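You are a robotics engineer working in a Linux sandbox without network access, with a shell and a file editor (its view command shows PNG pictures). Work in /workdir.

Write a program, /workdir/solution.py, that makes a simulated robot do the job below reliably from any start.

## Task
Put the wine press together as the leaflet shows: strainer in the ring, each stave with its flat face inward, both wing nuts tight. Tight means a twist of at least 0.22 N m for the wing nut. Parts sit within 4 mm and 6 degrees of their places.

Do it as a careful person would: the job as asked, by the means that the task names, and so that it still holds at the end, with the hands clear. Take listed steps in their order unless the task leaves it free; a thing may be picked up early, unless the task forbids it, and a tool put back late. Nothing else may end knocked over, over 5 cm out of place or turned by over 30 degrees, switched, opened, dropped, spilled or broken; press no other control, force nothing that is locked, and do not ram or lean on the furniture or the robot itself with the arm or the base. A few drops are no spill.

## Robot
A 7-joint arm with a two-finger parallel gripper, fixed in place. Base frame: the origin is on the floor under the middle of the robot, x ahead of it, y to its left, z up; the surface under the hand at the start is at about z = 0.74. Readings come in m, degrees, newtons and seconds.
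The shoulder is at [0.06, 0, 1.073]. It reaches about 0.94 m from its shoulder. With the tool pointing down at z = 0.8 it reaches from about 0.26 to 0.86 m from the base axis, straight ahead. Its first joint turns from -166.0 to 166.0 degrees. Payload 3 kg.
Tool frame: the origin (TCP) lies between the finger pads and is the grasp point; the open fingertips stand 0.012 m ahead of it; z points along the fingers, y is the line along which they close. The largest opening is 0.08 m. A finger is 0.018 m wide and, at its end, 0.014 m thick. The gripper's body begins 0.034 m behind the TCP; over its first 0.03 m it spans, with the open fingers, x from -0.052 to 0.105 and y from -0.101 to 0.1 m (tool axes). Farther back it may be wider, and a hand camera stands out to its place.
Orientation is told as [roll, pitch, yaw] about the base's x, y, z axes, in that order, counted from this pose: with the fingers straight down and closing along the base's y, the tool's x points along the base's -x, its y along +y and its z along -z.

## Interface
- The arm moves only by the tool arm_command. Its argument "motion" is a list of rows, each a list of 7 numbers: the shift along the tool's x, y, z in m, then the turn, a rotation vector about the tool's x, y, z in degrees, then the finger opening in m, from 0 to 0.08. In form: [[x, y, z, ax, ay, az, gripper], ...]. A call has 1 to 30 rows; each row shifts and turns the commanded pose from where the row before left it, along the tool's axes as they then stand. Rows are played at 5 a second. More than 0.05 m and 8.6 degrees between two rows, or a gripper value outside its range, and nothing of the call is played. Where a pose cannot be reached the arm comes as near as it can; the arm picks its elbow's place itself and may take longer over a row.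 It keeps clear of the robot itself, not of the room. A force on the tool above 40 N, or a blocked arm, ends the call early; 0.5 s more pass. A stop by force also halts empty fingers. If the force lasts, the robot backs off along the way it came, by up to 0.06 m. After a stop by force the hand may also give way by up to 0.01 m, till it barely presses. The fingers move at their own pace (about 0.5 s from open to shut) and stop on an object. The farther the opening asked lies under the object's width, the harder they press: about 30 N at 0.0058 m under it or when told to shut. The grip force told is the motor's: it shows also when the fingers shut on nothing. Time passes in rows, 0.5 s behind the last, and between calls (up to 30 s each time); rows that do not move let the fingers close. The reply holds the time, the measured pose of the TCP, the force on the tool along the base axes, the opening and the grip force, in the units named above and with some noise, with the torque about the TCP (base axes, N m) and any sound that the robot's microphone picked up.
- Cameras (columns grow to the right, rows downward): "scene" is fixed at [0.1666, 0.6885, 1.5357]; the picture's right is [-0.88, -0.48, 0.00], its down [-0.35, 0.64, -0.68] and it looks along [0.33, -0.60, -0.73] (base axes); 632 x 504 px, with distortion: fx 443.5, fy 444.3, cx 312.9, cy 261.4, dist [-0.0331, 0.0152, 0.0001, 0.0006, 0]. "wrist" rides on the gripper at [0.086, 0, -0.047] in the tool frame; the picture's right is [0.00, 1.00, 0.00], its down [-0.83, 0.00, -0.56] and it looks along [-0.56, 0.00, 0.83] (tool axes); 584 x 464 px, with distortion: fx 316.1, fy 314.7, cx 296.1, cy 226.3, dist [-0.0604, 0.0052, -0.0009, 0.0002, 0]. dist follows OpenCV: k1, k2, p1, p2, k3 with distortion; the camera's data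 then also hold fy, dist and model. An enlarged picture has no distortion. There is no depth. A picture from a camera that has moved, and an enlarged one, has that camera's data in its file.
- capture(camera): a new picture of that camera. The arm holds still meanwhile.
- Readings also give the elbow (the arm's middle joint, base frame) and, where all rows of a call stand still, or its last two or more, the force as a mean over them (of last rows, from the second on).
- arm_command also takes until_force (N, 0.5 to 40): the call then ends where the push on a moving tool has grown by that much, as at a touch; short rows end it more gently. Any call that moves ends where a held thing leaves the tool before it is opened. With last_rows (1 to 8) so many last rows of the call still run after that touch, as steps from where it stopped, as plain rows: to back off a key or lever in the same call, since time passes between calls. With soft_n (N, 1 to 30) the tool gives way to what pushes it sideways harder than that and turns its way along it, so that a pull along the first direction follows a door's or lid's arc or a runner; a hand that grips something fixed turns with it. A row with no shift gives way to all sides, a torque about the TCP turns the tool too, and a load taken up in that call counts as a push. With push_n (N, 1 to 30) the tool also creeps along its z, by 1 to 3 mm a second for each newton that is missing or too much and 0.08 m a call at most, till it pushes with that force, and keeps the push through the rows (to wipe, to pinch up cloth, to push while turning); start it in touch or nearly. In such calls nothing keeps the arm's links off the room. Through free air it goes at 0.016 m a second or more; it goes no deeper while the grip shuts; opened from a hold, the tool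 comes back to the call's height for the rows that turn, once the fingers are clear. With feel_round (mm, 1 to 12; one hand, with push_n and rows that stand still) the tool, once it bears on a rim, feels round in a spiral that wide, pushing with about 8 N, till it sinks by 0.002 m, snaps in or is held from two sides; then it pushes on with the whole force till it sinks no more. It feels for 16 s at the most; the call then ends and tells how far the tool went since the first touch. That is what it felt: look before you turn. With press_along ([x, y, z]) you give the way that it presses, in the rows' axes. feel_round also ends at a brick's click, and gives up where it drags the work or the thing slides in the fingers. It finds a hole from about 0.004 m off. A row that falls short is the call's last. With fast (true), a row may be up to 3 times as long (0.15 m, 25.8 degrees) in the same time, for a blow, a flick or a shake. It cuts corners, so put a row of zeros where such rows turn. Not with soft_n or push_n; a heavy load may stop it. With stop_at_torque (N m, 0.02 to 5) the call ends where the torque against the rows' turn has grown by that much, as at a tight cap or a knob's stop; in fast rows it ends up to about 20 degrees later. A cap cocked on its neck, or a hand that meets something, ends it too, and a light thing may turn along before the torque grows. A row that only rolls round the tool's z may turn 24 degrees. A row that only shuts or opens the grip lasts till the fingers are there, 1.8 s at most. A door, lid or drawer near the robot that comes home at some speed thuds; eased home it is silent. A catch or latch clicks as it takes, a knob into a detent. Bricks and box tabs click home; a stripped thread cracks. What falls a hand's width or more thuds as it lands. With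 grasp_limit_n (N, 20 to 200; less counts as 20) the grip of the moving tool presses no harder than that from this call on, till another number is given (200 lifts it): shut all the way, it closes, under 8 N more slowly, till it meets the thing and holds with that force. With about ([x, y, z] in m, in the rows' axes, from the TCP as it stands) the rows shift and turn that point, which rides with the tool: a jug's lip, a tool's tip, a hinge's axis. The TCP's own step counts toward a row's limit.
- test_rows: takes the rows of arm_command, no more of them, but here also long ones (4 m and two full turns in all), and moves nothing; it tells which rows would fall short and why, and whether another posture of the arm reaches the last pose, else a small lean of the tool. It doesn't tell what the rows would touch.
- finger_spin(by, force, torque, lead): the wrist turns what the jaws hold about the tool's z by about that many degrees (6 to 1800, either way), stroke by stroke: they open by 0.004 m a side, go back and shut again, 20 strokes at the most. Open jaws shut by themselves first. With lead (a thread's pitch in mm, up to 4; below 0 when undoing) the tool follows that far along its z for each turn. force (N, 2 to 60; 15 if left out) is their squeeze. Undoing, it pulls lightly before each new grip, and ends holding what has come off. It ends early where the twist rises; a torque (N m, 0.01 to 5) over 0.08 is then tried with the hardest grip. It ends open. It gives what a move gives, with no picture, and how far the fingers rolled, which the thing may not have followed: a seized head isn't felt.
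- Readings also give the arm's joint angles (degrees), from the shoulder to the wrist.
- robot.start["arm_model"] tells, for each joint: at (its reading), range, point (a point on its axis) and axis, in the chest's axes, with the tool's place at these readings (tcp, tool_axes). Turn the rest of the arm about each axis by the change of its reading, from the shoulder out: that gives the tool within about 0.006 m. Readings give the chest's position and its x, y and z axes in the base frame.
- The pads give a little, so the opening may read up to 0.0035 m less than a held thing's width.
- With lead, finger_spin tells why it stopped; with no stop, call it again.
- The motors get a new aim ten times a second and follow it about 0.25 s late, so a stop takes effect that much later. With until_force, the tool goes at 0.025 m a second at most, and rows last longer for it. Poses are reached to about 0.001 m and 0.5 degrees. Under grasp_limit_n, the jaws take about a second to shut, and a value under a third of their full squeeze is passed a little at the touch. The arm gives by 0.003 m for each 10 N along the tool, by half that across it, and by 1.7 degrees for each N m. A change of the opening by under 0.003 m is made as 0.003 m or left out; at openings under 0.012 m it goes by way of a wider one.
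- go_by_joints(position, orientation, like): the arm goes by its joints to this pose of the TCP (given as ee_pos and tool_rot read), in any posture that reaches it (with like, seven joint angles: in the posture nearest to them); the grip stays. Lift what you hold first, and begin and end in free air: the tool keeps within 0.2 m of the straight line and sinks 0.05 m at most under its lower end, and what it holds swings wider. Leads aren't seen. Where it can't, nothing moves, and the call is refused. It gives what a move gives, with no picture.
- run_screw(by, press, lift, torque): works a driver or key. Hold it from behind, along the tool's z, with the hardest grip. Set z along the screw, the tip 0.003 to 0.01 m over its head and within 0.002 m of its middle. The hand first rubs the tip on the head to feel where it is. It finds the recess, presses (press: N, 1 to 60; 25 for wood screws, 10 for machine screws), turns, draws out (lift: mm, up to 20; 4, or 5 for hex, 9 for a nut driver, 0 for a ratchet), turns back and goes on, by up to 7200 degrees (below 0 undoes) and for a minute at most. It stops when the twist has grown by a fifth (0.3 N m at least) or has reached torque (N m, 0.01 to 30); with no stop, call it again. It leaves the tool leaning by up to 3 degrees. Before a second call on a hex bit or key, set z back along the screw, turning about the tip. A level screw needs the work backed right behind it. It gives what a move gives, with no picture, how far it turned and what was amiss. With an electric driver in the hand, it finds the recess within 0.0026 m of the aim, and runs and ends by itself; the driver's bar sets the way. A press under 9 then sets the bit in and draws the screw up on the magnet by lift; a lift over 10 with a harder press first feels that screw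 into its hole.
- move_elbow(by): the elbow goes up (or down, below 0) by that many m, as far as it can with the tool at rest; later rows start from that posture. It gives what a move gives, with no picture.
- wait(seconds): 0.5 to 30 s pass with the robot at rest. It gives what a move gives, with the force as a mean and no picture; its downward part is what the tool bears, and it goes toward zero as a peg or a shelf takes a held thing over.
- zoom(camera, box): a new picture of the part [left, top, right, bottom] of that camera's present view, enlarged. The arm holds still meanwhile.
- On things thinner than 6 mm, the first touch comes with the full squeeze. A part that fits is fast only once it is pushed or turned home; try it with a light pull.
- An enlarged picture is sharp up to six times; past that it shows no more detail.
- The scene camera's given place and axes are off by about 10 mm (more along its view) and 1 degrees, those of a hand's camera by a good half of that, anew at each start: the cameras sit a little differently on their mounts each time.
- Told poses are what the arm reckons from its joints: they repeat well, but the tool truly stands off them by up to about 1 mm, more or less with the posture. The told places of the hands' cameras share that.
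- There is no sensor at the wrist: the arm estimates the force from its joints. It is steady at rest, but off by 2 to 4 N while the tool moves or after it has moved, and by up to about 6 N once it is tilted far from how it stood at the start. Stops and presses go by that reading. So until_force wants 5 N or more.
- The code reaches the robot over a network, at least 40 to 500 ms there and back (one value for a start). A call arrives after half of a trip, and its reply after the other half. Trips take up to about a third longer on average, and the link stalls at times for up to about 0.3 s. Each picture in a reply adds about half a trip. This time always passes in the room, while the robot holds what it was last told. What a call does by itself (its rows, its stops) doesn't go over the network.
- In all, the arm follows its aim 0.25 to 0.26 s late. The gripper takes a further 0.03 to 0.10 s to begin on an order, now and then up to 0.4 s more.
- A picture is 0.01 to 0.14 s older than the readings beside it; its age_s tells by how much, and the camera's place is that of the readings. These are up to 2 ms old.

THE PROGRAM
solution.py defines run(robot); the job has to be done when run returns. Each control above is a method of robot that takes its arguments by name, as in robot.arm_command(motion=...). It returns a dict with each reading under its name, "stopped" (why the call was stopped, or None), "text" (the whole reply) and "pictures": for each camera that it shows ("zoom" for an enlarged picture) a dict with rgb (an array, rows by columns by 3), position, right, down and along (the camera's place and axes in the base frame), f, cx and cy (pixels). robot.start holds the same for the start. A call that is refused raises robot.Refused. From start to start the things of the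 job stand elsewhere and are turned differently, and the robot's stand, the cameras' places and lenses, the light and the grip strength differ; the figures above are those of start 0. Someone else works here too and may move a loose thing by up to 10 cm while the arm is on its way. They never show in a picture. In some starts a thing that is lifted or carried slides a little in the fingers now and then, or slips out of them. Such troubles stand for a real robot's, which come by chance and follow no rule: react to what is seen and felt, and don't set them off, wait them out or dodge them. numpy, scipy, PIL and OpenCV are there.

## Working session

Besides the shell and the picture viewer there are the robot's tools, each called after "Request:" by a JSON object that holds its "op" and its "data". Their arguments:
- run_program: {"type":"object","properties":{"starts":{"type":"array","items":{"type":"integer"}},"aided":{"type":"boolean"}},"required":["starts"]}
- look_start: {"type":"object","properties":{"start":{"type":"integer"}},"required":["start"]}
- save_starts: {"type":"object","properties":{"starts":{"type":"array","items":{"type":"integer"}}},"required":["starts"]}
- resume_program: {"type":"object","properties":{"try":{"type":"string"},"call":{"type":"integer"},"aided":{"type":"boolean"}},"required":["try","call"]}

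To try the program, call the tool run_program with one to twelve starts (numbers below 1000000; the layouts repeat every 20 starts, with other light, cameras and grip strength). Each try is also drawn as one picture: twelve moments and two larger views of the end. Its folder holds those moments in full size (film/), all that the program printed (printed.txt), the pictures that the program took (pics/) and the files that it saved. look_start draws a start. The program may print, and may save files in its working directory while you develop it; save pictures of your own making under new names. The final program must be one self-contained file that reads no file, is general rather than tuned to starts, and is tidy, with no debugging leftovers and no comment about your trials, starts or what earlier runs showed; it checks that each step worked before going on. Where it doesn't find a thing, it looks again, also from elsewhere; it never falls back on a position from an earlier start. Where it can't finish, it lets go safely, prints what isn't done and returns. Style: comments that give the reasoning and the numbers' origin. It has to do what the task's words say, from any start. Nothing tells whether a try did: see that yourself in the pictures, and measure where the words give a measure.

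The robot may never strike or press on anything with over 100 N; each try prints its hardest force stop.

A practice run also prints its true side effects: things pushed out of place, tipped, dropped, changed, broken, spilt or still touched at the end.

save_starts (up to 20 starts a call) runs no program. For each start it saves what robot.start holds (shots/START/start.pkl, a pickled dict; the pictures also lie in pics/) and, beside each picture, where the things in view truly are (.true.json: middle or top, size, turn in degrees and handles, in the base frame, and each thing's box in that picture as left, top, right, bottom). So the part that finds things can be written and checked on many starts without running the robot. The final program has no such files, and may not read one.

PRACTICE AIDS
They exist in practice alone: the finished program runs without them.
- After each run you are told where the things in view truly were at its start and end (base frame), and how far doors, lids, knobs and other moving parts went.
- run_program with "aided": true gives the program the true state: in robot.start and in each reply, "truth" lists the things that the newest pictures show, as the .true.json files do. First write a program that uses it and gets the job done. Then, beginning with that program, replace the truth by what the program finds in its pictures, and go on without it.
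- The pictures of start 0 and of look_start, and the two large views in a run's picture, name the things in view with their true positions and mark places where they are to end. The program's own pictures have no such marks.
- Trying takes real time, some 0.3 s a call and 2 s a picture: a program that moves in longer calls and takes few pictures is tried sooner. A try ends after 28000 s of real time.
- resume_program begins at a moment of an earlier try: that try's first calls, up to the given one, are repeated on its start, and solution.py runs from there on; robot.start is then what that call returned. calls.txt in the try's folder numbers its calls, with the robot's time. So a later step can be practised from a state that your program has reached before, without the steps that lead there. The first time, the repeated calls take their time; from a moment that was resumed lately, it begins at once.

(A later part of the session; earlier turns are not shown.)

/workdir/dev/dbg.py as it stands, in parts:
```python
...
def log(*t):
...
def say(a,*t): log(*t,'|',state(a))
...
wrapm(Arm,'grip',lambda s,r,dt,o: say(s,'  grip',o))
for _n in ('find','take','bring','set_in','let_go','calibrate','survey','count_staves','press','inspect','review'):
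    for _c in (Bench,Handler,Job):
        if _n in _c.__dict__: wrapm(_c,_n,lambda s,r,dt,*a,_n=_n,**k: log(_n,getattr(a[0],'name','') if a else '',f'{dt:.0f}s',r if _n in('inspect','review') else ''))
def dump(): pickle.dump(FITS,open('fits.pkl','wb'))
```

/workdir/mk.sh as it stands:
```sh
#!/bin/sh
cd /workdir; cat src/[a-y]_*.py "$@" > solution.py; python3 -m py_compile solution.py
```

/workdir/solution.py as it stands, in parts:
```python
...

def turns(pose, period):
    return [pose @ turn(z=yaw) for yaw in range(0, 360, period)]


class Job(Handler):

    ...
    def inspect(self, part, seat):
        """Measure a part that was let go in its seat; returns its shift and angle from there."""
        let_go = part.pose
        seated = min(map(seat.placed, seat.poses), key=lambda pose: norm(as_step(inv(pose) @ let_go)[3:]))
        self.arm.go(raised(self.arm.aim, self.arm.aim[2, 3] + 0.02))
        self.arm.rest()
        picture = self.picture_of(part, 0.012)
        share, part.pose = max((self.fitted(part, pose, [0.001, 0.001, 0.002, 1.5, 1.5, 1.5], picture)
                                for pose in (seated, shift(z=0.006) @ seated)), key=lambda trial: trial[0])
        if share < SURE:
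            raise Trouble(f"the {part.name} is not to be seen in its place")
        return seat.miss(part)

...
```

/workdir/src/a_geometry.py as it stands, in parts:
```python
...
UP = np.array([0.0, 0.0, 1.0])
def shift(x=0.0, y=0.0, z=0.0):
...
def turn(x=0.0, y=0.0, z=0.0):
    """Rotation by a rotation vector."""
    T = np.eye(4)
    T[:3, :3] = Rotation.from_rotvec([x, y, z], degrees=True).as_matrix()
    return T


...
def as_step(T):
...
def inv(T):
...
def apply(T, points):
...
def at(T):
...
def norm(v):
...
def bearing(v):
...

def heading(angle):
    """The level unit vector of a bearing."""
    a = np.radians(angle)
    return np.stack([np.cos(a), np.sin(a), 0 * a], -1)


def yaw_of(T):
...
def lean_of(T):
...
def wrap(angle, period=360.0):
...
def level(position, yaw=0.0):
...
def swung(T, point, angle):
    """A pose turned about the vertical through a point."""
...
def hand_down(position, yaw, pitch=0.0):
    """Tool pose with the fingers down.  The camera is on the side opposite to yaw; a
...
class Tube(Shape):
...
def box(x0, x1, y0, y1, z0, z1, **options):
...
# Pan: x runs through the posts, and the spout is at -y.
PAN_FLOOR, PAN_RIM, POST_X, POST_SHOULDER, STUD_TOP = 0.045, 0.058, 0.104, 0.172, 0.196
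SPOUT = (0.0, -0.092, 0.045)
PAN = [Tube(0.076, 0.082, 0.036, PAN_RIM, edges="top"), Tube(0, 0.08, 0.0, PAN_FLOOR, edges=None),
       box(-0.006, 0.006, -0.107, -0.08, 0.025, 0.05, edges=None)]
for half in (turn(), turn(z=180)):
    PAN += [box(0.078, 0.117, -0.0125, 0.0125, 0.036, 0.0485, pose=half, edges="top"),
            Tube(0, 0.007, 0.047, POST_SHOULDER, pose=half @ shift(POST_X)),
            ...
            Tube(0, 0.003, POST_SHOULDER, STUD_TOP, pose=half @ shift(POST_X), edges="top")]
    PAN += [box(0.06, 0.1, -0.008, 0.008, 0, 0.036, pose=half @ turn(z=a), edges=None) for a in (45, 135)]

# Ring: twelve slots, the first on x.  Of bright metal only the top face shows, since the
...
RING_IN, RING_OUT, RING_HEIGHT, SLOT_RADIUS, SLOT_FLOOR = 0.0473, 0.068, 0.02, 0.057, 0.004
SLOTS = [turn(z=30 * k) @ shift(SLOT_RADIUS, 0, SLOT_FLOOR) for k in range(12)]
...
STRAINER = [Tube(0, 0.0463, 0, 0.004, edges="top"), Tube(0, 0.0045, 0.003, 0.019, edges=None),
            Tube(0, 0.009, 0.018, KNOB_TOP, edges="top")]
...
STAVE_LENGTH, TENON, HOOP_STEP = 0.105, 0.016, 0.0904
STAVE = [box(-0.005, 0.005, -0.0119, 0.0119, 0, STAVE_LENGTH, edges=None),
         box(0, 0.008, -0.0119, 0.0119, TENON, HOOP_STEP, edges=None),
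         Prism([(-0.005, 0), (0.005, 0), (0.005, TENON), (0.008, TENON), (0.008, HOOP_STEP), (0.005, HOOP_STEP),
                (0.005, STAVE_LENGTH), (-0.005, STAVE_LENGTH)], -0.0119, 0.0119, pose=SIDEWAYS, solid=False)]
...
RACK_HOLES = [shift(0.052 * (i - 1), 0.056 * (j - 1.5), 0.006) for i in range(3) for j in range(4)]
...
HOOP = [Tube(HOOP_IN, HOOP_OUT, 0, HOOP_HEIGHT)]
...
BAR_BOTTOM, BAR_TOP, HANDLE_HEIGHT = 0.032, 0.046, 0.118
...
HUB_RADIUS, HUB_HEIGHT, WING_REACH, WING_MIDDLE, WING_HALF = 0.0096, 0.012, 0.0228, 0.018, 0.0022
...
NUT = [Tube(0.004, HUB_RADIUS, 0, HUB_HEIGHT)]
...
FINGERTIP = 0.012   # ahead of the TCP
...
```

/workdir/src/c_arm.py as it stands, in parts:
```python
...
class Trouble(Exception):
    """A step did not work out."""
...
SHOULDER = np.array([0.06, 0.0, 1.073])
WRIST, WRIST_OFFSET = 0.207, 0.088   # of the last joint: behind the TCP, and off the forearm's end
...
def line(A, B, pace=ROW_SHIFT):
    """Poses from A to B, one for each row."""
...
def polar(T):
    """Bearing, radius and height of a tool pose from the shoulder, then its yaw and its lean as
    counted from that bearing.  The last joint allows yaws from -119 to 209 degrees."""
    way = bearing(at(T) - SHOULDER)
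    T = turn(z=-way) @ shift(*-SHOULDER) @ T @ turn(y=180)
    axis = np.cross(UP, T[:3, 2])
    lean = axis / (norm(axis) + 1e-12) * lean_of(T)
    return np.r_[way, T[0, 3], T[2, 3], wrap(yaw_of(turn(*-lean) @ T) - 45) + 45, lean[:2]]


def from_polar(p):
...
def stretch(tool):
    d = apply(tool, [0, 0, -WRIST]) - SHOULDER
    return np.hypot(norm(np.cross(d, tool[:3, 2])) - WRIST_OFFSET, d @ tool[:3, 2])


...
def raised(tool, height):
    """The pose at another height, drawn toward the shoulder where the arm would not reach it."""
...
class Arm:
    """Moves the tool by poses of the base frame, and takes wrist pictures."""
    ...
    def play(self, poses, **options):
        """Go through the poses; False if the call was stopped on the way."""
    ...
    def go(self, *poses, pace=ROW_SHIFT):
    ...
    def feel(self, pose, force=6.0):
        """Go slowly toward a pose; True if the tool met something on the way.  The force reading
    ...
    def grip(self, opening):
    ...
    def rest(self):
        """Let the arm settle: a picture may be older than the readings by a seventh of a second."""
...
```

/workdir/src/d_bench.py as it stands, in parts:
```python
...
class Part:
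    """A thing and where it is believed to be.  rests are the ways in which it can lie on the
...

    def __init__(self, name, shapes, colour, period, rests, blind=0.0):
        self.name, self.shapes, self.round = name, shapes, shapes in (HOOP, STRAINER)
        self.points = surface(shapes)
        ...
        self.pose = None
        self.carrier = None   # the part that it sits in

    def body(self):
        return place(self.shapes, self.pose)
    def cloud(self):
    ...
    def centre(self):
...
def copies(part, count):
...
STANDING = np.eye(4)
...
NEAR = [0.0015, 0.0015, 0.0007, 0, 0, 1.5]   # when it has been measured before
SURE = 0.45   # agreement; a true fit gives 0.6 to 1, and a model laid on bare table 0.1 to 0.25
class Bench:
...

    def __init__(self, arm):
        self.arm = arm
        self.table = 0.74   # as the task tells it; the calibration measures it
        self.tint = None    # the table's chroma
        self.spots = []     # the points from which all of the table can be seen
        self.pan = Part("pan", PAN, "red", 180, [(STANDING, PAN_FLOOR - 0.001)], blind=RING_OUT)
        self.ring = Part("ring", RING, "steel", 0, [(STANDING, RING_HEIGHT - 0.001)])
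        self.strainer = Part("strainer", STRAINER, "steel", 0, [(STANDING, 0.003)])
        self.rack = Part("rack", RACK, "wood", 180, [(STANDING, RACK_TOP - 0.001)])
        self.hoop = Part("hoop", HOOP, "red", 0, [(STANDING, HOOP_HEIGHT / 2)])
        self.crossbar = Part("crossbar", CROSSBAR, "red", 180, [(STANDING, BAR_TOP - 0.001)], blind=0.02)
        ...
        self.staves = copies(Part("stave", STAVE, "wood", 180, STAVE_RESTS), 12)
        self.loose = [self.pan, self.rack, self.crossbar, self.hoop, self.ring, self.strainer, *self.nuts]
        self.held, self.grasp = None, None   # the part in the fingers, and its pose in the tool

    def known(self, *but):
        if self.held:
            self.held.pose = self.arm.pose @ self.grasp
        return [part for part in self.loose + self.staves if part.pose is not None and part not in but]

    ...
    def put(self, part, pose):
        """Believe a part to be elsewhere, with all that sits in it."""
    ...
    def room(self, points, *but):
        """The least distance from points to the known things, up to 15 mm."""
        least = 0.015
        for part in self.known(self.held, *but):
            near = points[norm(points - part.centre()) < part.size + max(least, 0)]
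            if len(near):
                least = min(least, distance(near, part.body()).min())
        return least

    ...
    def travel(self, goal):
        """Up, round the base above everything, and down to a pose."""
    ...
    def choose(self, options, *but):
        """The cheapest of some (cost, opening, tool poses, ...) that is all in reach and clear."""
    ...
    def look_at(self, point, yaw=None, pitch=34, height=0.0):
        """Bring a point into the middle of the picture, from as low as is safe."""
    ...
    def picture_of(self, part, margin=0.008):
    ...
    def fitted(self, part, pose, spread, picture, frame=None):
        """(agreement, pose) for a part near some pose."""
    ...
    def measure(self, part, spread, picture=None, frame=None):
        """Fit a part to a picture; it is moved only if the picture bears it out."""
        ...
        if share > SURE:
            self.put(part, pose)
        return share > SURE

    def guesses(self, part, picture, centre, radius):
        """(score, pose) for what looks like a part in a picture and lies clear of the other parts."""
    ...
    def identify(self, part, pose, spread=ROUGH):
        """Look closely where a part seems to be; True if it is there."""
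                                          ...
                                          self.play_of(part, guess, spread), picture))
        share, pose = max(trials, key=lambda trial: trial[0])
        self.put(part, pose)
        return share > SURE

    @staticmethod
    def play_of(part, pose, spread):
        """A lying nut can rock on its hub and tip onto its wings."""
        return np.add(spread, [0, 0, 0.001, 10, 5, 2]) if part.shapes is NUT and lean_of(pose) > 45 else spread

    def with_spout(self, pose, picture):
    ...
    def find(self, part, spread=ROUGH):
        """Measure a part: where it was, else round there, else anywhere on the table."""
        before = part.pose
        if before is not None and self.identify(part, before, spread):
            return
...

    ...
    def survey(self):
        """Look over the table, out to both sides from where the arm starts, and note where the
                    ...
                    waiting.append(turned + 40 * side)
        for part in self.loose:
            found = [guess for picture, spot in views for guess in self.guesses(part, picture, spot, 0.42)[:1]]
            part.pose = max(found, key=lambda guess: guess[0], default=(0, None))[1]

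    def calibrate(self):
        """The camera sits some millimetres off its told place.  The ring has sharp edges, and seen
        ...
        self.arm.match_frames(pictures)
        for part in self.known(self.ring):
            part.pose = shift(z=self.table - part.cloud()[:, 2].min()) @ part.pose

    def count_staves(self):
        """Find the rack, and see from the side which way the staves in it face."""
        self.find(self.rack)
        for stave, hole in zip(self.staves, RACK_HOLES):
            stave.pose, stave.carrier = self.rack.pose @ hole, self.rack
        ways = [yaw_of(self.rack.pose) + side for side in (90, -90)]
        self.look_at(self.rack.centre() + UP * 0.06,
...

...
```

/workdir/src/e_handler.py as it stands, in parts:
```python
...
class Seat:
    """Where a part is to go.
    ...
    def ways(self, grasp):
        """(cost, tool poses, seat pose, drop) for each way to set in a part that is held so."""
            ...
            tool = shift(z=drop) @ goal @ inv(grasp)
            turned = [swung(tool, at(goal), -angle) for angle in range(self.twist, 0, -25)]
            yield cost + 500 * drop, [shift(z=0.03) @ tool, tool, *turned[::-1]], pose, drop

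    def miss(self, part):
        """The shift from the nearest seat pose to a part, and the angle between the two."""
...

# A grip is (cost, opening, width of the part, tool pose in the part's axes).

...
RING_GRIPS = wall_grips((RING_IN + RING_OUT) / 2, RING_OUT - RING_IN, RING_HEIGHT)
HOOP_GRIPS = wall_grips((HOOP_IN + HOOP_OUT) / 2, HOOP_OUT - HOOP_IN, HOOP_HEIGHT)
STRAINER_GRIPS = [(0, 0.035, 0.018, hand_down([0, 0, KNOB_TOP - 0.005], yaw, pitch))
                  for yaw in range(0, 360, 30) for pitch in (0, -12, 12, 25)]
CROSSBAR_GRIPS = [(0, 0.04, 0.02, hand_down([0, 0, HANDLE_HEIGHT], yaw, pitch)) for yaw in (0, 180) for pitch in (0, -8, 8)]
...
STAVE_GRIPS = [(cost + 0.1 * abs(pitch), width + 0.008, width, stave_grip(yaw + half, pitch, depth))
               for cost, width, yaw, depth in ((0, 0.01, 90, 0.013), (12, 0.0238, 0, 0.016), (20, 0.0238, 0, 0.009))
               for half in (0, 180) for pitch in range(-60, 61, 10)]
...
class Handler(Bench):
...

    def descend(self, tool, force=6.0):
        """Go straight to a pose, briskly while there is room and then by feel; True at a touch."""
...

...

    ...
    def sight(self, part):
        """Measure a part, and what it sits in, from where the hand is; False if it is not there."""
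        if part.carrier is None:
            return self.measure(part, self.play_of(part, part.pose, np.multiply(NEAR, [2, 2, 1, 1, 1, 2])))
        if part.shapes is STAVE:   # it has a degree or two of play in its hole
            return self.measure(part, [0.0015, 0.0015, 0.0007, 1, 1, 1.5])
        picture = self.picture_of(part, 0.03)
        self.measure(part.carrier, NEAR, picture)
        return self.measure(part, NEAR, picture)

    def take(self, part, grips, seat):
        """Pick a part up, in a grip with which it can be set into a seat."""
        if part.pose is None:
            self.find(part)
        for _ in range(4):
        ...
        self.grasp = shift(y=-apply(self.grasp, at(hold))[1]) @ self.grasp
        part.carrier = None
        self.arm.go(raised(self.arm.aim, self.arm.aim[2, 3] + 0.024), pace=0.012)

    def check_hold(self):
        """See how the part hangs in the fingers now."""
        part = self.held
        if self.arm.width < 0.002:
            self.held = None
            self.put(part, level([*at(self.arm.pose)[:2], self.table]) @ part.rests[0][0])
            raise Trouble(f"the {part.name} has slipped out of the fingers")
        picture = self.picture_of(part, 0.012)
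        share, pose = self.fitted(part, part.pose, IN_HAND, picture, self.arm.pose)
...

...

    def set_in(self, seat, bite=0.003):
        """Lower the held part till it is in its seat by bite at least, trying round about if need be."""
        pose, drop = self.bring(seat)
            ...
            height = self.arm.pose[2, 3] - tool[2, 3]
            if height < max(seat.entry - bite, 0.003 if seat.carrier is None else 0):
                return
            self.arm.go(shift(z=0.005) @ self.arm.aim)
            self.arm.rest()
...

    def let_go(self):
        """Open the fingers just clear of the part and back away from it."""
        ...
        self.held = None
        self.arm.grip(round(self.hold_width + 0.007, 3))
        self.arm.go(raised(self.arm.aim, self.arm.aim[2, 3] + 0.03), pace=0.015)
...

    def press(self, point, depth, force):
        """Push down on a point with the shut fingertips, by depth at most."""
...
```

View /workdir/v/a.jpg

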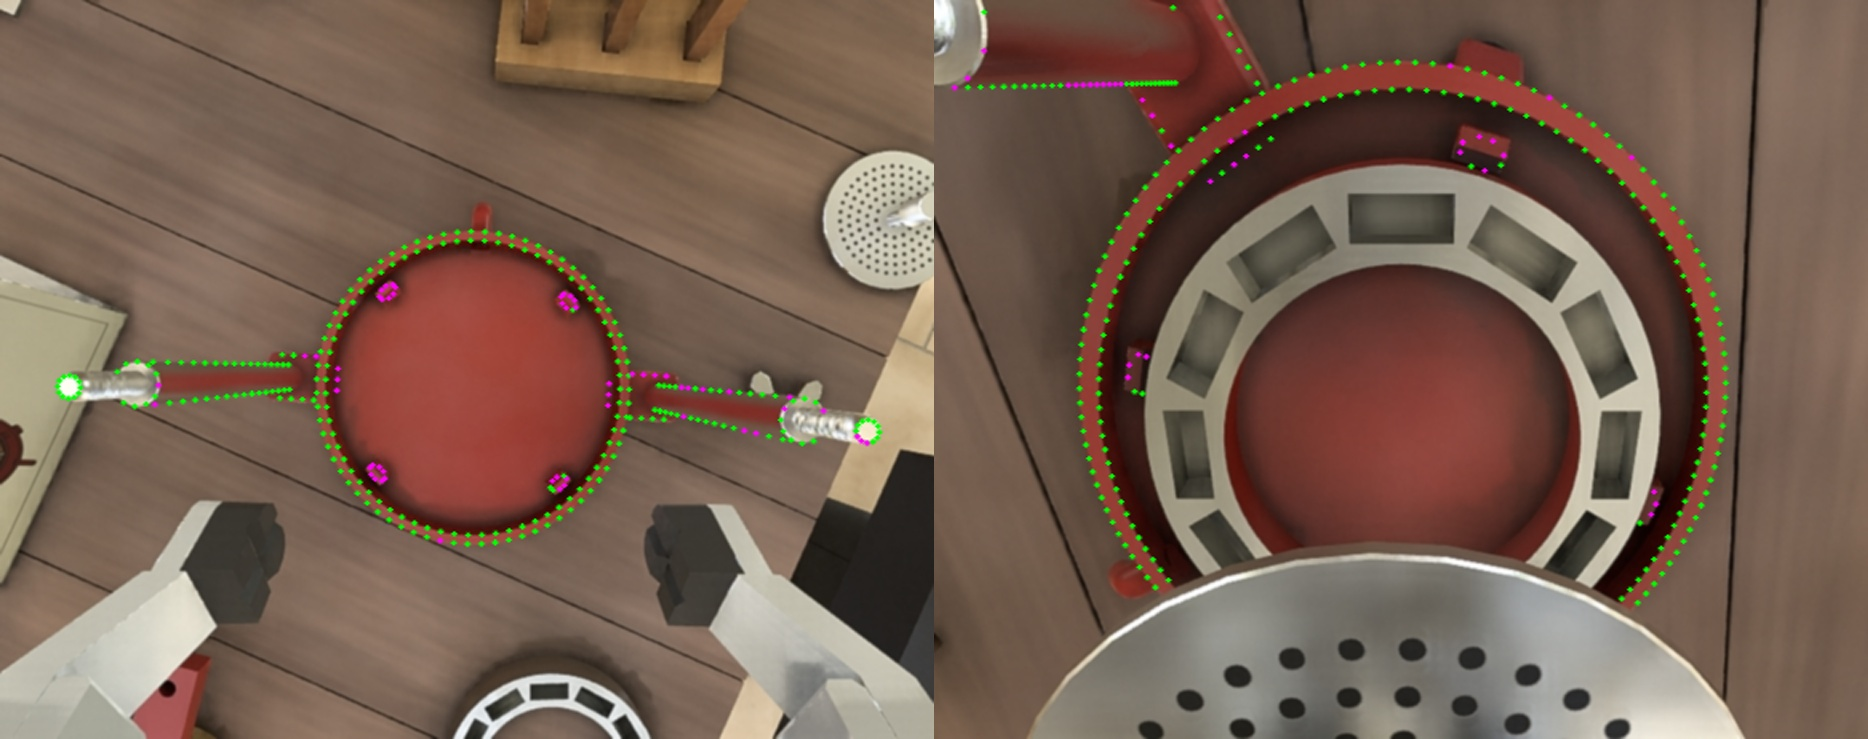

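```bash
cd /workdir && python3 - <<'EOF'
def sub(p,pairs):
    s=open(p).read()
    for a,b in pairs:
        assert a in s,(p,a[:60]); s=s.replace(a,b)
    open(p,'w').write(s)
sub('src/a_geometry.py',[
("0.045, 0.058, 0.104","0.045, 0.0577, 0.104"),
('Tube(0.076, 0.082, 0.036, PAN_RIM, edges="top"), Tube(0, 0.08, 0.0,','Tube(0.0818, 0.0871, 0.036, PAN_RIM, edges="top"), Tube(0, 0.085, 0.0,'),
("box(0.078, 0.117,","box(0.085, 0.117,"),
("box(-0.006, 0.006, -0.107, -0.08,","box(-0.006, 0.006, -0.11, -0.085,"),
("SPOUT = (0.0, -0.092, 0.045)","SPOUT = (0.0, -0.095, 0.042)"),
('''    PAN += [box(0.06, 0.1, -0.008, 0.008, 0, 0.036, pose=half @ turn(z=a), edges=None) for a in (45, 135)]
''','''    for corner in (half @ turn(z=45), half @ turn(z=135)):   # a foot, and a lug that centres the ring
        PAN += [box(0.06, 0.1, -0.008, 0.008, 0, 0.036, pose=corner, edges=None),
                box(0.0695, 0.076, -0.005, 0.005, 0.04, PAN_RIM, pose=corner, edges=None)]
STUD = [Tube(0, 0.004, -0.009, -0.001), Tube(0, 0.003, -0.002, 0, edges="top")]   # from its tip down
'''),
("Rotation.from_rotvec([x, y, z], degrees=True).as_matrix()","cv2.Rodrigues(np.radians([x, y, z]))[0]"),
("def heading(angle):\n    \"\"\"The level unit vector of a bearing.\"\"\"\n    a = np.radians(angle)\n    return np.stack([np.cos(a), np.sin(a), 0 * a], -1)",
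 "def heading(angle):\n    \"\"\"The level unit vector of a bearing.\"\"\"\n    a = np.radians(angle)\n    return np.array([np.cos(a), np.sin(a), 0 * a]).T"),
])
sub('src/c_arm.py',[
('''    way = bearing(at(T) - SHOULDER)
    T = turn(z=-way) @ shift(*-SHOULDER) @ T @ turn(y=180)
    axis = np.cross(UP, T[:3, 2])
    lean = axis / (norm(axis) + 1e-12) * lean_of(T)
    return np.r_[way, T[0, 3], T[2, 3], wrap(yaw_of(turn(*-lean) @ T) - 45) + 45, lean[:2]]
''','''    d, ahead, back = at(T) - SHOULDER, -T[:3, 0], -T[:3, 2]
    way = bearing(d)
    yaw = bearing(ahead - (back + UP) * ahead[2] / (1 + back[2]))   # with the lean taken out
    lean = np.degrees(np.arccos(min(back[2], 1))) * heading(bearing(back) + 90 - way)
    return np.array([way, np.hypot(d[0], d[1]), d[2], wrap(yaw - way - 45) + 45, lean[0], lean[1]])
'''),
('''    d = apply(tool, [0, 0, -WRIST]) - SHOULDER
    return np.hypot(norm(np.cross(d, tool[:3, 2])) - WRIST_OFFSET, d @ tool[:3, 2])''',
'''    x, y, z = (at(tool) - SHOULDER) @ tool[:3, :3]
    return np.hypot(np.hypot(x, y) - WRIST_OFFSET, z - WRIST)'''),
])
sub('src/d_bench.py',[
('''        self.name, self.shapes, self.round = name, shapes, shapes in (HOOP, STRAINER)''','''        self.name, self.shapes, self.round = name, shapes, shapes in (HOOP, STRAINER, STUD)'''),
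('''    def __init__(self, name, shapes, colour, period, rests, blind=0.0):''','''    def __init__(self, name, shapes, colour=None, period=0, rests=(), blind=0.0):'''),
('''        self.loose = [''','''        self.studs = copies(Part("stud", STUD), 2)
        self.loose = ['''),
("self.loose + self.staves if part","self.loose + self.staves + self.studs if part"),
('''        self.put(part, pose)
        self.look_at(part.centre())
''','''        self.put(part, pose)
        self.fill_rack()
        self.look_at(part.centre())
'''),
('''    def count_staves(self):
        """Find the rack, and see from the side which way the staves in it face."""
        self.find(self.rack)
        for stave, hole in zip(self.staves, RACK_HOLES):
            stave.pose, stave.carrier = self.rack.pose @ hole, self.rack
''','''    def fill_rack(self):
        for stave, hole in zip(self.staves, RACK_HOLES):
            if self.rack.pose is not None and stave.pose is None:
                stave.pose, stave.carrier = self.rack.pose @ hole, self.rack

    def count_staves(self):
        """Find the rack, and see from the side which way the staves in it face."""
        self.find(self.rack)
'''),
('''        for part in self.known(self.ring):
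            part.pose = shift(z=self.table - part.cloud()[:, 2].min()) @ part.pose''','''        for part in self.loose:
            if part.pose is not None:
                self.put(part, shift(z=self.table - part.cloud()[:, 2].min()) @ part.pose)'''),
('''            part.pose = max(found, key=lambda guess: guess[0], default=(0, None))[1]
''','''            part.pose = max(found, key=lambda guess: guess[0], default=(0, None))[1]
        self.fill_rack()
'''),
('''        self.carrier = None   # the part that it sits in
''','''        self.carrier = None   # the part that it sits in
        self.lost = False     # it fell, and its pose is only where it began to
'''),
('''        share, pose = max(trials, key=lambda trial: trial[0])
        self.put(part, pose)
        return share > SURE
''','''        share, pose = max(trials, key=lambda trial: trial[0])
        self.put(part, pose)
        if share > SURE:
            part.lost = False
        return share > SURE
'''),
('''        """A lying nut can rock on its hub and tip onto its wings."""
        return np.add(spread, [0, 0, 0.001, 10, 5, 2]) if part.shapes is NUT and lean_of(pose) > 45 else spread
''','''        """A lying nut can rock on its hub and tip onto its wings, and a stave has play in its hole."""
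        if part.shapes is NUT:
            return np.add(spread, [0, 0, 0.001, 10, 5, 2] if lean_of(pose) > 45 else [0, 0, 0, 0, 0, 4])
        return np.add(spread, [0, 0, 0, 1, 1, 0]) if part.shapes is STAVE else spread
'''),
('''        if before is not None and self.identify(part, before, spread):''','''        if before is not None and not part.lost and self.identify(part, before, spread):'''),
('''        for part in self.known(self.held, *but):
            near''','''        for part in self.known(self.held, *but):
            if part.lost:
                continue
            near'''),
])
sub('src/e_handler.py',[
('''        """Measure a part, and what it sits in, from where the hand is; False if it is not there."""
        if part.carrier is None:
            return self.measure(part, self.play_of(part, part.pose, np.multiply(NEAR, [2, 2, 1, 1, 1, 2])))
        if part.shapes is STAVE:   # it has a degree or two of play in its hole
            return self.measure(part, [0.0015, 0.0015, 0.0007, 1, 1, 1.5])
        picture = self.picture_of(part, 0.03)
        self.measure(part.carrier, NEAR, picture)
        return self.measure(part, NEAR, picture)
''','''        """Measure a part from where the hand is; False if it is not there."""
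        before = part.pose
        spread = NEAR if part.carrier else np.multiply(NEAR, [2, 2, 1, 1, 1, 2])
        if not self.measure(part, self.play_of(part, before, spread)):
            return False
        if part.carrier is self.pan:   # what has moved this part has moved the whole press
            motion = part.pose @ inv(before)
            self.put(part, before)
            self.put(self.pan, motion @ self.pan.pose)
        return True
'''),
('''        if part.pose is None:
            self.find(part)''','''        if part.pose is None or part.lost:
            self.find(part)'''),
('''        part = self.held
        if self.arm.width < 0.002:
            self.held = None
            self.put(part, level([*at(self.arm.pose)[:2], self.table]) @ part.rests[0][0])
            raise Trouble(f"the {part.name} has slipped out of the fingers")
''','''        part = self.held
        if self.arm.width < 0.002:
            raise Trouble(f"the {part.name} has slipped out of the fingers")
'''),
('''            turned = [swung(tool, at(goal), -angle) for angle in range(self.twist, 0, -25)]
            yield cost''','''            if tool[2, 2] > -0.45:
                continue
            turned = [swung(tool, at(goal), -angle) for angle in range(self.twist, 0, -25)]
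            yield cost'''),
('''    def set_in(self, seat, bite=0.003):
        """Lower the held part till it is in its seat by bite at least, trying round about if need be."""''',
'''    def set_in(self, seat, bite=0.003, holds=lambda: True):
        """Lower the held part till it is in its seat by bite at least and holds there, trying round
        about if need be."""'''),
('''            if height < max(seat.entry - bite, 0.003 if seat.carrier is None else 0):
                return
            self.arm.go(shift(z=0.005) @ self.arm.aim)''','''            if height < (seat.entry - bite if seat.carrier else 0.004) and holds():
                return
            self.arm.go(shift(z=0.005) @ self.arm.aim)'''),
('''    def press(self, point''','''    def recover(self):
        """After a trouble: note what has fallen, and get clear of whatever was touched."""
        self.arm.rest()
        if self.held and self.arm.width < 0.002:
            part, self.held = self.held, None
            part.pose, part.lost = level([*at(self.arm.pose)[:2], self.table]) @ part.rests[0][0], True
        self.arm.play(line(self.arm.aim, raised(self.arm.aim, self.arm.aim[2, 3] + 0.03), 0.01))

    def press(self, point'''),
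])
EOF
cat > src/f_nuts.py <<'EOF'


# ------------------------------------------------------------------------ wing nuts

THREAD_PITCH = 0.00125   # an 8 mm thread
TWIST = 0.45             # N m: twice what is asked, since the torque is only estimated

# Across the wings' tips, from any side.  The pads' ends pass the tips' middle by 5 mm, or by less
# where the table is in the way.
NUT_GRIPS = [(cost, 0.058, 2 * WING_REACH, hand_down([0, 0, WING_MIDDLE], yaw, pitch) @ shift(z=-back))
             for cost, back in ((0, 0.0065), (6, 0.009), (15, 0.011)) for yaw in (90, -90)
             for pitch in range(-120, 121, 10)]


def crank_pose(hub, angle, yaw, side, wrist):
    """The pose in which one finger of the open hand bears on the wing that points along angle.

    hub is the point of the stud's axis at the fingertip's height.  The hand keeps its yaw, and the
    wrist stays where it is, a level offset from the axis, so that only the finger circles."""
    half = np.array([0.00875, 0.00675, 0])   # of the fingertip's section
    along, ahead = heading(angle - yaw), heading(angle - yaw - 90)
    # The fingertip's leading corner pushes 17 mm from the axis.  It changes over to the next
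    # corner a little before the wing is parallel to the side between them.
    corner = half * np.tanh(3 * heading(angle - yaw - 100))
    middle = (0.017 - corner @ along) * along - (WING_HALF + half @ np.abs(ahead)) * ahead
    tip = hub + apply(turn(z=yaw), middle)
    back = hub + wrist + UP * (WRIST + FINGERTIP) - tip
    lean = np.degrees(np.cross(UP, back / norm(back)))
    return shift(*tip) @ turn(*lean) @ hand_down([0, 0, 0], yaw) @ shift(0, -side * (0.04 + half[1]), -FINGERTIP)


class NutFitter(Handler):
    """The crossbar's handle leaves the hand a third of a turn at most.  So a nut is started on its
    stud in the fingers, run down with one fingertip, and tightened in the fingers again."""

    def sight(self, part):
        if part in self.studs:   # alone it has too few edges to be told from its own thread
            return super().sight(self.crossbar) and self.measure(part, [0.001, 0.001, 0, 0, 0, 0])
        return super().sight(part)

    def stand_up(self, nut):
        """Set a lying nut down so nearly upright that it falls on its base: from 30 degrees it does.
        Where the arm cannot do that, lay it down elsewhere for another go."""
        own = np.r_[nut.centre()[:2], self.table]
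        poses, costs = [], []
        for spot in [own] + [spot for spot in self.vacated if self.is_vacant(spot, 0.05)]:
            for yaw, lean in itertools.product(range(0, 360, 30), (15, -15, 28, -28, 90, -90)):
                pose = turn(z=yaw) @ turn(x=lean)
                poses.append(shift(*spot - apply(pose, nut.middle) * [1, 1, 0] - UP * apply(pose, nut.points)[:, 2].min())
                             @ pose)
                costs.append((100 if abs(lean) == 90 else 0.3 * abs(lean)) + 5 * (spot is not own)
                             + 100 * (abs(lean) == 90 and spot is own))
        seat = Seat(None, poses, costs=costs)
        if self.held is not nut:
            self.take(nut, NUT_GRIPS, seat)
        self.set_in(seat)
        self.let_go(0.012)
        self.find(nut)

    def start_nut(self, nut, stud):
        seat = Seat(stud, turns(shift(z=-0.003), 15), 0.003, twist=50)
        for _ in range(4):
            if self.held is nut and any(seat.ways(self.grasp)) or self.held is None and lean_of(nut.pose) < 20:
                break
            self.stand_up(nut)
        if self.held is not nut:
            self.take(nut, NUT_GRIPS, seat)
        self.set_in(seat, 0.0005, lambda: self.thread_takes(seat.twist))
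        self.let_go(0.012)
        self.see_nut(nut, stud, yaw_of(nut.pose))
        nut.carrier = stud

    def thread_takes(self, twist):
        """Turn the held nut with a light push; True if it then withstands a light pull."""
        pushed, axis = shift(z=-0.0008) @ self.arm.aim, at(self.arm.pose @ self.grasp)
        turned = [swung(pushed, axis, -angle) for angle in np.linspace(0, twist, 11)[1:]]
        if not self.arm.play(turned):
            raise Trouble("the wing nut would not turn")
        self.arm.rest()
        height = self.arm.pose[2, 3]
        self.arm.play(line(self.arm.aim, shift(z=0.005) @ self.arm.aim, 0.001), until_force=5)
        self.arm.rest()
        if self.arm.pose[2, 3] - height > 0.0025:
            self.arm.go(raised(self.arm.aim, height + 0.008))
            self.arm.go(raised(pushed, height + 0.008))
            return False
        self.arm.go(raised(self.arm.aim, height))
        return True

    def see_nut(self, nut, stud, yaw):
        """Measure a nut on its stud, with the wings near yaw; returns the gap under it."""
        self.arm.opening = 0.08
        self.look_at(at(stud.pose), None, 15)
        if not self.sight(self.crossbar):
            self.find(self.pan)
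        nut.pose = level([*at(stud.pose)[:2], nut.pose[2, 3]], yaw)
        picture = self.picture_of(nut, 0.015)
        share, pose = max((self.fitted(nut, nut.pose @ turn(z=more), [0.001, 0.001, 0.0015, 0, 0, 12], picture)
                           for more in (0, -30, 30, 60, -60, 90)), key=lambda trial: trial[0])
        if share < SURE:
            nut.carrier, nut.lost = None, True
            raise Trouble("the wing nut is not on its stud")
        nut.pose = pose
        return pose[2, 3] - self.crossbar.pose[2, 3] - BAR_TOP

    def crank(self, nut, angle):
        """Push a wing round by an angle; False if it met resistance before that."""
        def pose(turned, setting):
            hub = at(nut.pose) + UP * (0.0155 - THREAD_PITCH * max(turned, 0) / 360)
            return crank_pose(hub, yaw_of(nut.pose) - turned, *setting)

        outward = bearing(nut.centre() - self.pan.centre())
        # The last turn is the lowest, where the handle is most in the way.
        options = [(100 * norm(wrist), 0.08, [pose(angle - back, setting) for back in range(360, 0, -45)], setting)
                   for yaw in range(0, 360, 15) for side in (1, -1)
                   for wrist in [apply(turn(z=outward), [out, across, 0]) for out in (0.03, 0.06, 0, -0.04, -0.08)
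                                 for across in (0, 0.06, -0.06, 0.12, -0.12)]
                   for setting in [(outward + yaw, side, wrist)]]
        _, self.arm.opening, _, setting = self.choose(options, nut, nut.carrier, self.pan)
        first = pose(-35, setting)   # well behind the wing
        self.travel(shift(z=0.025) @ first)
        if self.arm.feel(first):
            raise Trouble("the finger did not get in behind the wing")
        turned = np.arange(-20, angle + 20, 20)
        poses = [pose(t, setting) for t in turned]
        done = self.arm.play(poses, until_force=9)
        self.arm.go(raised(self.arm.aim, self.arm.aim[2, 3] + 0.02))
        reached = turned[np.argmin([norm((at(p) - at(self.arm.pose))[:2]) for p in poses])]
        return done, yaw_of(nut.pose) - reached

    def twist(self, nut):
        """Grip the nut and turn it till it resists with TWIST; True if it did."""
        stroke = 24
        # The wings' tips, or the hub with the fingers' edges just behind the wings, or square to them.
        holds = [(0, 0.058, 0, WING_MIDDLE, 0.0065), (3, 0.028, 64, 0.01, 0.005), (20, 0.028, 90, 0.01, 0.005)]
        options = []
        for (cost, opening, behind, height, back), half, pitch in itertools.product(holds, (90, -90), range(-45, 46, 5)):
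            tool = nut.pose @ hand_down([0, 0, height], behind + half, pitch) @ shift(z=-back - 0.008 * abs(pitch) / 90)
            options.append((cost, opening, [shift(z=0.025) @ tool, tool, swung(tool, at(nut.pose), -stroke)]))
        _, self.arm.opening, (above, tool, _) = self.choose(options, nut, nut.carrier)
        opening = self.arm.opening
        self.travel(above)
        if self.arm.feel(tool):
            raise Trouble("the fingers did not get round the wing nut")
        self.arm.grip(0.0)
        tool, slack = self.arm.aim, self.arm.reply["ft_torque"][2]
        for angle in range(2, stroke + 1, 2):
            self.arm.play([swung(tool, at(nut.pose), -angle)] * 3)
            torque = self.arm.reply["ft_torque"][2] - slack
            say(self.arm, 'twist', angle, round(torque, 2), as_step(inv(tool) @ self.arm.pose)[3:].round(1), self.arm.reply.get('sound', ''))
            if abs(torque) > TWIST:
                break
        self.arm.grip(opening)
        say(self.arm, 'opened')
        self.arm.go(raised(self.arm.aim, self.arm.aim[2, 3] + 0.025))
        return abs(torque) > TWIST, yaw_of(nut.pose) - angle

    def fit_nut(self, stud):
        nut = next((nut for nut in self.nuts if nut.carrier is stud), None)
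        if nut is None:
            spare = [nut for nut in self.nuts if nut.carrier is None]
            nut = self.held or spare[0]
            if self.held is None:
                self.find(nut)
            self.start_nut(nut, stud)
        yaw, free = yaw_of(nut.pose), True
        for _ in range(14):
            gap = self.see_nut(nut, stud, yaw)
            log('gap', gap)
            if free or gap > 0.001:
                free, yaw = self.crank(nut, 360 * np.clip(gap / THREAD_PITCH - 1, 1.5, 4))
            else:
                tight, yaw = self.twist(nut)
                if tight:
                    self.see_nut(nut, stud, yaw)
                    return
        raise Trouble("the wing nut does not get tight")
EOF
python3 - <<'EOF'
def sub(p,pairs):
    s=open(p).read()
    for a,b in pairs:
        assert a in s,(p,a[:60]); s=s.replace(a,b)
    open(p,'w').write(s)
sub('/workdir/src/e_handler.py',[
('''    def let_go(self):''','''    def let_go(self, clear=0.007):'''),
("self.hold_width + 0.007, 3","self.hold_width + clear, 3"),
('''# A grip is (cost''','''def turns(pose, period):
    return [pose @ turn(z=yaw) for yaw in range(0, 360, period)]


# A grip is (cost'''),
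('''    def descend(self, tool''','''    def __init__(self, arm):
        super().__init__(arm)
        self.hold_width = 0.0
        self.vacated = []   # spots of the table that parts were taken from

    def is_vacant(self, spot, radius):
        disc = spot + UP * 0.015 + np.vstack([r * heading(np.arange(0, 360, 15)) for r in steps(0, radius, 0.01)])
        return self.room(disc) > 0.012

    def descend(self, tool'''),
('''        part.carrier = None
''','''        part.carrier = None
        if part.size > 0.04 and part.shapes is not STAVE:
            self.vacated.append(np.r_[part.centre()[:2], self.table])
'''),
])
EOF
cat > src/g_job.py <<'EOF'


# -------------------------------------------------------------------------- the job

# The task allows 4 mm and 6 degrees; a margin is kept for the error of measuring.
GAP_ALLOWED, ANGLE_ALLOWED = 0.003, 4.5


class Job(NutFitter):

    def __init__(self, arm):
        super().__init__(arm)
        ring, pan = self.ring, self.pan
        self.seats = {
            ring: Seat(pan, turns(shift(z=PAN_FLOOR), 30), PAN_RIM - PAN_FLOOR, (0.0, 0.005)),
            self.strainer: Seat(ring, turns(STANDING, 30), RING_HEIGHT),
            self.hoop: Seat(ring, turns(shift(z=SLOT_FLOOR + HOOP_STEP), 30), STAVE_LENGTH - HOOP_STEP, (0.009,)),
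            self.crossbar: Seat(pan, turns(shift(z=POST_SHOULDER - BAR_BOTTOM), 180), STUD_TOP - POST_SHOULDER)}
        self.slots = [Seat(ring, [slot], RING_HEIGHT - SLOT_FLOOR, (0.0, 0.004, 0.008, 0.0115)) for slot in SLOTS]

    def get_bearings(self):
        if not self.spots:
            self.survey()
        self.calibrate()
        self.find(self.pan)
        for stud, x in zip(self.studs, (POST_X, -POST_X)):
            stud.pose, stud.carrier = self.pan.pose @ shift(x, 0, STUD_TOP), self.pan
        self.count_staves()

    def inspect(self, part, seat):
        """Measure a part that was let go in its seat; returns its shift and angle from there."""
        seated = min(map(seat.placed, seat.poses), key=lambda pose: norm(as_step(inv(pose) @ part.pose)[3:]))
        self.arm.go(raised(self.arm.aim, self.arm.aim[2, 3] + 0.02))
        self.arm.rest()
        picture = self.picture_of(part, 0.012)
        share, pose = max((self.fitted(part, pose, [0.001, 0.001, 0.002, 1.5, 1.5, 1.5], picture)
                           for pose in (seated, shift(z=0.006) @ seated)), key=lambda trial: trial[0])
        if share < SURE:
            part.lost = True
            raise Trouble(f"the {part.name} is not to be seen in its place")
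        part.pose = pose
        return seat.miss(part)

    def mount(self, part, grips, seat):
        if self.held is not part:
            self.take(part, grips, seat)
        self.set_in(seat)
        self.let_go()
        for _ in range(5):
            gap, angle = self.inspect(part, seat)
            if norm(gap) < GAP_ALLOWED and angle < ANGLE_ALLOWED:
                part.carrier = seat.carrier
                return
            if not 0.001 < gap[2] < seat.entry:
                break
            # It hangs on its way down, and is pressed where it stands highest.
            points = part.cloud()
            top = apply(part.pose, [0, 0, STAVE_LENGTH]) if part.shapes is STAVE else points[points[:, 2].argmax()]
            self.press(top, gap[2] + 0.004, 10)
        raise Trouble(f"the {part.name} does not sit in its place")

    def mount_stave(self, seat):
        spare = [stave for stave in self.staves if stave.carrier is not self.ring]
        stave = self.held or max(spare, key=lambda stave: (stave.carrier is None, norm(stave.centre() - SHOULDER)))
        self.mount(stave, STAVE_GRIPS, seat)

    def steps(self):
        def mounting(part, grips):
            return part.name, functools.partial(self.mount, part, grips, self.seats[part])

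        return [("finding the parts", self.get_bearings),
                mounting(self.ring, RING_GRIPS), mounting(self.strainer, STRAINER_GRIPS),
                *[(f"stave {i + 1}", functools.partial(self.mount_stave, slot)) for i, slot in enumerate(self.slots)],
                mounting(self.hoop, HOOP_GRIPS), mounting(self.crossbar, CROSSBAR_GRIPS),
                *[(f"wing nut {i + 1}", functools.partial(self.fit_nut, stud)) for i, stud in enumerate(self.studs)]]

    def persist(self, name, action):
        """Do a step, and again from what is then seen if it goes wrong; False if it never works."""
        for _ in range(4):
            try:
                action()
                return True
            except (Trouble, self.arm.robot.Refused) as trouble:
                print(f"{name}: {trouble}")
                self.recover()
        return False
EOF
cat > dev/e5.py <<'EOF'
SKIP=()
def run(robot):
    j=Job(Arm(robot)); t=time.time()
    try:
        for name,action in j.steps():
            if any(name.startswith(k) for k in SKIP): continue
            log('=====',name)
            if not j.persist(name,action):
                print('FAILED',name)
                if j.held or name.startswith('find'): break
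    except Exception: print(traceback.format_exc()[-700:])
    dump(); print('real',round(time.time()-t))
EOF
sed -i "s/^for _n in ('find','take'/for _n in ('crank','twist','stand_up','thread_takes','recover','find','take'/; s/(Bench,Handler,Job)/(Bench,Handler,NutFitter,Job)/; s/r if _n in('inspect','review')/r if _n in('inspect','review','crank','twist','thread_takes')/" dev/dbg.py
cat >> dev/dbg.py <<'EOF'
_play=Arm.play
def _pl(self,poses,**k):
    r=_play(self,poses,**k)
    if not r and not (k.get('until_force')==6): say(self,'  STOP',len(poses),k)
    if 'heard' in self.reply['text'] or 'sound' in self.reply['text']: log('  SOUND',[l for l in self.reply['text'].split('\n') if 'heard' in l or 'sound' in l])
    return r
Arm.play=_pl
EOF
./mk.sh dev/dbg.py dev/e5.py; cd /tmp && python3 -c "
import sys;sys.path.insert(0,'/workdir')
from solution import *
r=np.random.default_rng(0)
for i in range(5):
    p=np.array([r.uniform(-100,100),.5,-.2,r.uniform(-100,200),*r.uniform(-30,30,2)]); print(abs(polar(from_polar(p))-p).max())"
```

```text
3.552713678800501e-15
1.2434497875801753e-14
2.1316282072803006e-14
1.4210854715202004e-14
8.881784197001252e-15
```

Request:
{"op": "run_program", "data": {"starts": [0,11,2]}}

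```text
start 0: the program ran to its end; ended at 1269 s after 1051 calls; force stops 7, the hardest at 108 N; side effects: none; picture: runs/018_start0/film.png
truly, at the start (base frame, m): press pan middle [0.504, -0.05, 0.838], turned 21.0 degrees; stave ring middle [0.352, 0.17, 0.75], turned -94.0 degrees; round strainer middle [0.288, -0.254, 0.756], turned 176.0 degrees; oak stave middle [0.46, -0.297, 0.798], turned -162.0 degrees; oak stave middle [0.477, -0.35, 0.798], turned -162.0 degrees; oak stave middle [0.495, -0.403, 0.798], turned -162.0 degrees; oak stave middle [0.512, -0.457, 0.798], turned -162.0 degrees; oak stave middle [0.509, -0.281, 0.798], turned -162.0 degrees; oak stave middle [0.527, -0.334, 0.798], turned -162.0 degrees; oak stave middle [0.544, -0.387, 0.798], turned -162.0 degrees; oak stave middle [0.561, -0.44, 0.798], turned -162.0 degrees; oak stave middle [0.559, -0.265, 0.798], turned -162.0 degrees; oak stave middle [0.576, -0.318, 0.798], turned -162.0 degrees; oak stave middle [0.593, -0.371, 0.798], turned -162.0 degrees; oak stave middle [0.611, -0.424, 0.798], turned -162.0 degrees; basket hoop middle [0.388, 0.365, 0.749], turned -66.0 degrees
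truly, at the end (base frame, m): press pan middle [0.377, -0.1, 0.838], turned 126.0 degrees; stave ring middle [0.368, -0.107, 0.795], turned -26.0 degrees; round strainer middle [0.368, -0.107, 0.801], turned -27.0 degrees; oak stave middle [0.416, -0.074, 0.842], turned 34.0 degrees; oak stave middle [0.42, -0.133, 0.842], turned -26.0 degrees; oak stave middle [0.342, -0.159, 0.842], turned -116.0 degrees; oak stave middle [0.316, -0.081, 0.842], turned 154.0 degrees; oak stave middle [0.426, -0.103, 0.842], turned 4.0 degrees; oak stave middle [0.372, -0.165, 0.842], turned -86.0 degrees; oak stave middle [0.31, -0.11, 0.842], turned -176.0 degrees; oak stave middle [0.364, -0.048, 0.842], turned 94.0 degrees; oak stave middle [0.4, -0.155, 0.842], turned -57.0 degrees; oak stave middle [0.319, -0.139, 0.842], turned -146.0 degrees; oak stave middle [0.336, -0.058, 0.842], turned 124.0 degrees; oak stave middle [0.394, -0.054, 0.842], turned 64.0 degrees; basket hoop middle [0.368, -0.106, 0.888], turned -4.0 degrees
strainer: the arm did not get to its aim (stopped in row 2: the held thing left the tool; the commanded pose is now the measured one)
crossbar: the crossbar does not go in
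crossbar: the crossbar does not go in
crossbar: the crossbar does not go in
crossbar: the crossbar is not to be seen in its place
FAILED crossbar
wing nut 1: the arm did not get to its aim (stopped in row 9: the force on the tool passed its limit at 55 N (the readings are from after the stop); the commanded pose is now the measured one)
wing nut 1: the arm did not get to its aim (out of reach)
wing nut 1: the arm did not get to its aim (stopped in row 5: the force on the tool passed its limit at 46 N (the readings are from after the stop); the commanded pose is now the measured one)
wing nut 1: the arm did not get to its aim (stopped in row 3: the force on the tool passed its limit at 63 N (the readings are from after the stop); the commanded pose is now the measured one)
FAILED wing nut 1
wing nut 2: the arm did not get to its aim (stopped in row 3: the force on the tool passed its limit at 43 N (the readings are from after the stop); the commanded pose is now the measured one)
wing nut 2: the arm did not get to its aim (stopped in row 3: the force on the tool passed its limit at 90 N (the readings are from after the stop); the commanded pose is now the measured one)
wing nut 2: the arm did not get to its aim (stopped in row 3: the force on the tool passed its limit at 108 N (the readings are from after the stop); the commanded pose is now the measured one)
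wing nut 2: the arm did not get to its aim (stopped in row 3: the force on the tool passed its limit at 102 N (the readings are from after the stop); the commanded pose is now the measured one)
FAILED wing nut 2
real 1656

start 11: the program ran to its end; ended at 68 s after 76 calls; force stops 0; side effects: none; picture: runs/018_start11/film.png
truly, at the start (base frame, m): press pan middle [0.335, 0.39, 0.838], turned 132.0 degrees; stave ring middle [0.084, 0.487, 0.75], turned -53.0 degrees; round strainer middle [0.472, 0.5, 0.756], turned -40.0 degrees; oak stave middle [0.523, 0.258, 0.798], turned -119.0 degrees; oak stave middle [0.572, 0.231, 0.798], turned -119.0 degrees; oak stave middle [0.621, 0.204, 0.798], turned -119.0 degrees; oak stave middle [0.67, 0.177, 0.798], turned -119.0 degrees; oak stave middle [0.548, 0.303, 0.798], turned -119.0 degrees; oak stave middle [0.597, 0.276, 0.798], turned -119.0 degrees; oak stave middle [0.646, 0.249, 0.798], turned -119.0 degrees; oak stave middle [0.695, 0.223, 0.798], turned -119.0 degrees; oak stave middle [0.573, 0.349, 0.798], turned -119.0 degrees; oak stave middle [0.622, 0.322, 0.798], turned -119.0 degrees; oak stave middle [0.671, 0.295, 0.798], turned -119.0 degrees; oak stave middle [0.72, 0.268, 0.798], turned -119.0 degrees; basket hoop middle [-0.059, 0.661, 0.749], turned -144.0 degrees
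truly, at the end (base frame, m): press pan middle [0.335, 0.39, 0.838], turned 132.0 degrees; stave ring middle [0.084, 0.487, 0.75], turned -53.0 degrees; round strainer middle [0.472, 0.5, 0.756], turned -40.0 degrees; oak stave middle [0.523, 0.258, 0.798], turned -119.0 degrees; oak stave middle [0.572, 0.231, 0.798], turned -119.0 degrees; oak stave middle [0.621, 0.204, 0.798], turned -119.0 degrees; oak stave middle [0.67, 0.177, 0.798], turned -119.0 degrees; oak stave middle [0.548, 0.303, 0.798], turned -119.0 degrees; oak stave middle [0.597, 0.276, 0.798], turned -119.0 degrees; oak stave middle [0.646, 0.249, 0.798], turned -119.0 degrees; oak stave middle [0.695, 0.223, 0.798], turned -119.0 degrees; oak stave middle [0.573, 0.349, 0.798], turned -119.0 degrees; oak stave middle [0.622, 0.322, 0.798], turned -119.0 degrees; oak stave middle [0.671, 0.295, 0.798], turned -119.0 degrees; oak stave middle [0.72, 0.268, 0.798], turned -119.0 degrees; basket hoop middle [-0.059, 0.661, 0.749], turned -144.0 degrees
finding the parts: the ring is nowhere to be seen
finding the parts: the ring is nowhere to be seen
finding the parts: the ring is nowhere to be seen
finding the parts: the ring is nowhere to be seen
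FAILED finding the parts
real 52

start 2: the program ran to its end; ended at 32 s after 28 calls; force stops 0; side effects: none; picture: runs/018_start2/film.png
truly, at the start (base frame, m): press pan middle [0.381, 0.29, 0.838], turned -22.0 degrees; stave ring middle [0.163, 0.43, 0.75], turned -129.0 degrees; round strainer middle [0.583, 0.417, 0.756], turned -65.0 degrees; oak stave middle [0.586, 0.225, 0.798], turned -141.0 degrees; oak stave middle [0.621, 0.181, 0.798], turned -141.0 degrees; oak stave middle [0.656, 0.137, 0.798], turned -141.0 degrees; oak stave middle [0.691, 0.094, 0.798], turned -141.0 degrees; oak stave middle [0.626, 0.257, 0.798], turned -141.0 degrees; oak stave middle [0.661, 0.213, 0.798], turned -141.0 degrees; oak stave middle [0.697, 0.17, 0.798], turned -141.0 degrees; oak stave middle [0.732, 0.126, 0.798], turned -141.0 degrees; oak stave middle [0.667, 0.29, 0.798], turned -141.0 degrees; oak stave middle [0.702, 0.246, 0.798], turned -141.0 degrees; oak stave middle [0.737, 0.202, 0.798], turned -141.0 degrees; oak stave middle [0.772, 0.159, 0.798], turned -141.0 degrees; basket hoop middle [0.039, 0.591, 0.749], turned 22.0 degrees
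truly, at the end (base frame, m): press pan middle [0.381, 0.29, 0.838], turned -22.0 degrees; stave ring middle [0.163, 0.43, 0.75], turned -129.0 degrees; round strainer middle [0.583, 0.417, 0.756], turned -65.0 degrees; oak stave middle [0.586, 0.225, 0.798], turned -141.0 degrees; oak stave middle [0.621, 0.181, 0.798], turned -141.0 degrees; oak stave middle [0.656, 0.137, 0.798], turned -141.0 degrees; oak stave middle [0.691, 0.094, 0.798], turned -141.0 degrees; oak stave middle [0.626, 0.257, 0.798], turned -141.0 degrees; oak stave middle [0.661, 0.213, 0.798], turned -141.0 degrees; oak stave middle [0.697, 0.17, 0.798], turned -141.0 degrees; oak stave middle [0.732, 0.126, 0.798], turned -141.0 degrees; oak stave middle [0.667, 0.29, 0.798], turned -141.0 degrees; oak stave middle [0.702, 0.246, 0.798], turned -141.0 degrees; oak stave middle [0.737, 0.202, 0.798], turned -141.0 degrees; oak stave middle [0.772, 0.159, 0.798], turned -141.0 degrees; basket hoop middle [0.039, 0.591, 0.749], turned 22.0 degrees
finding the parts: the ring is nowhere to be seen
finding the parts: the ring is nowhere to be seen
finding the parts: the ring is nowhere to be seen
finding the parts: the ring is nowhere to be seen
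FAILED finding the parts
real 26
```

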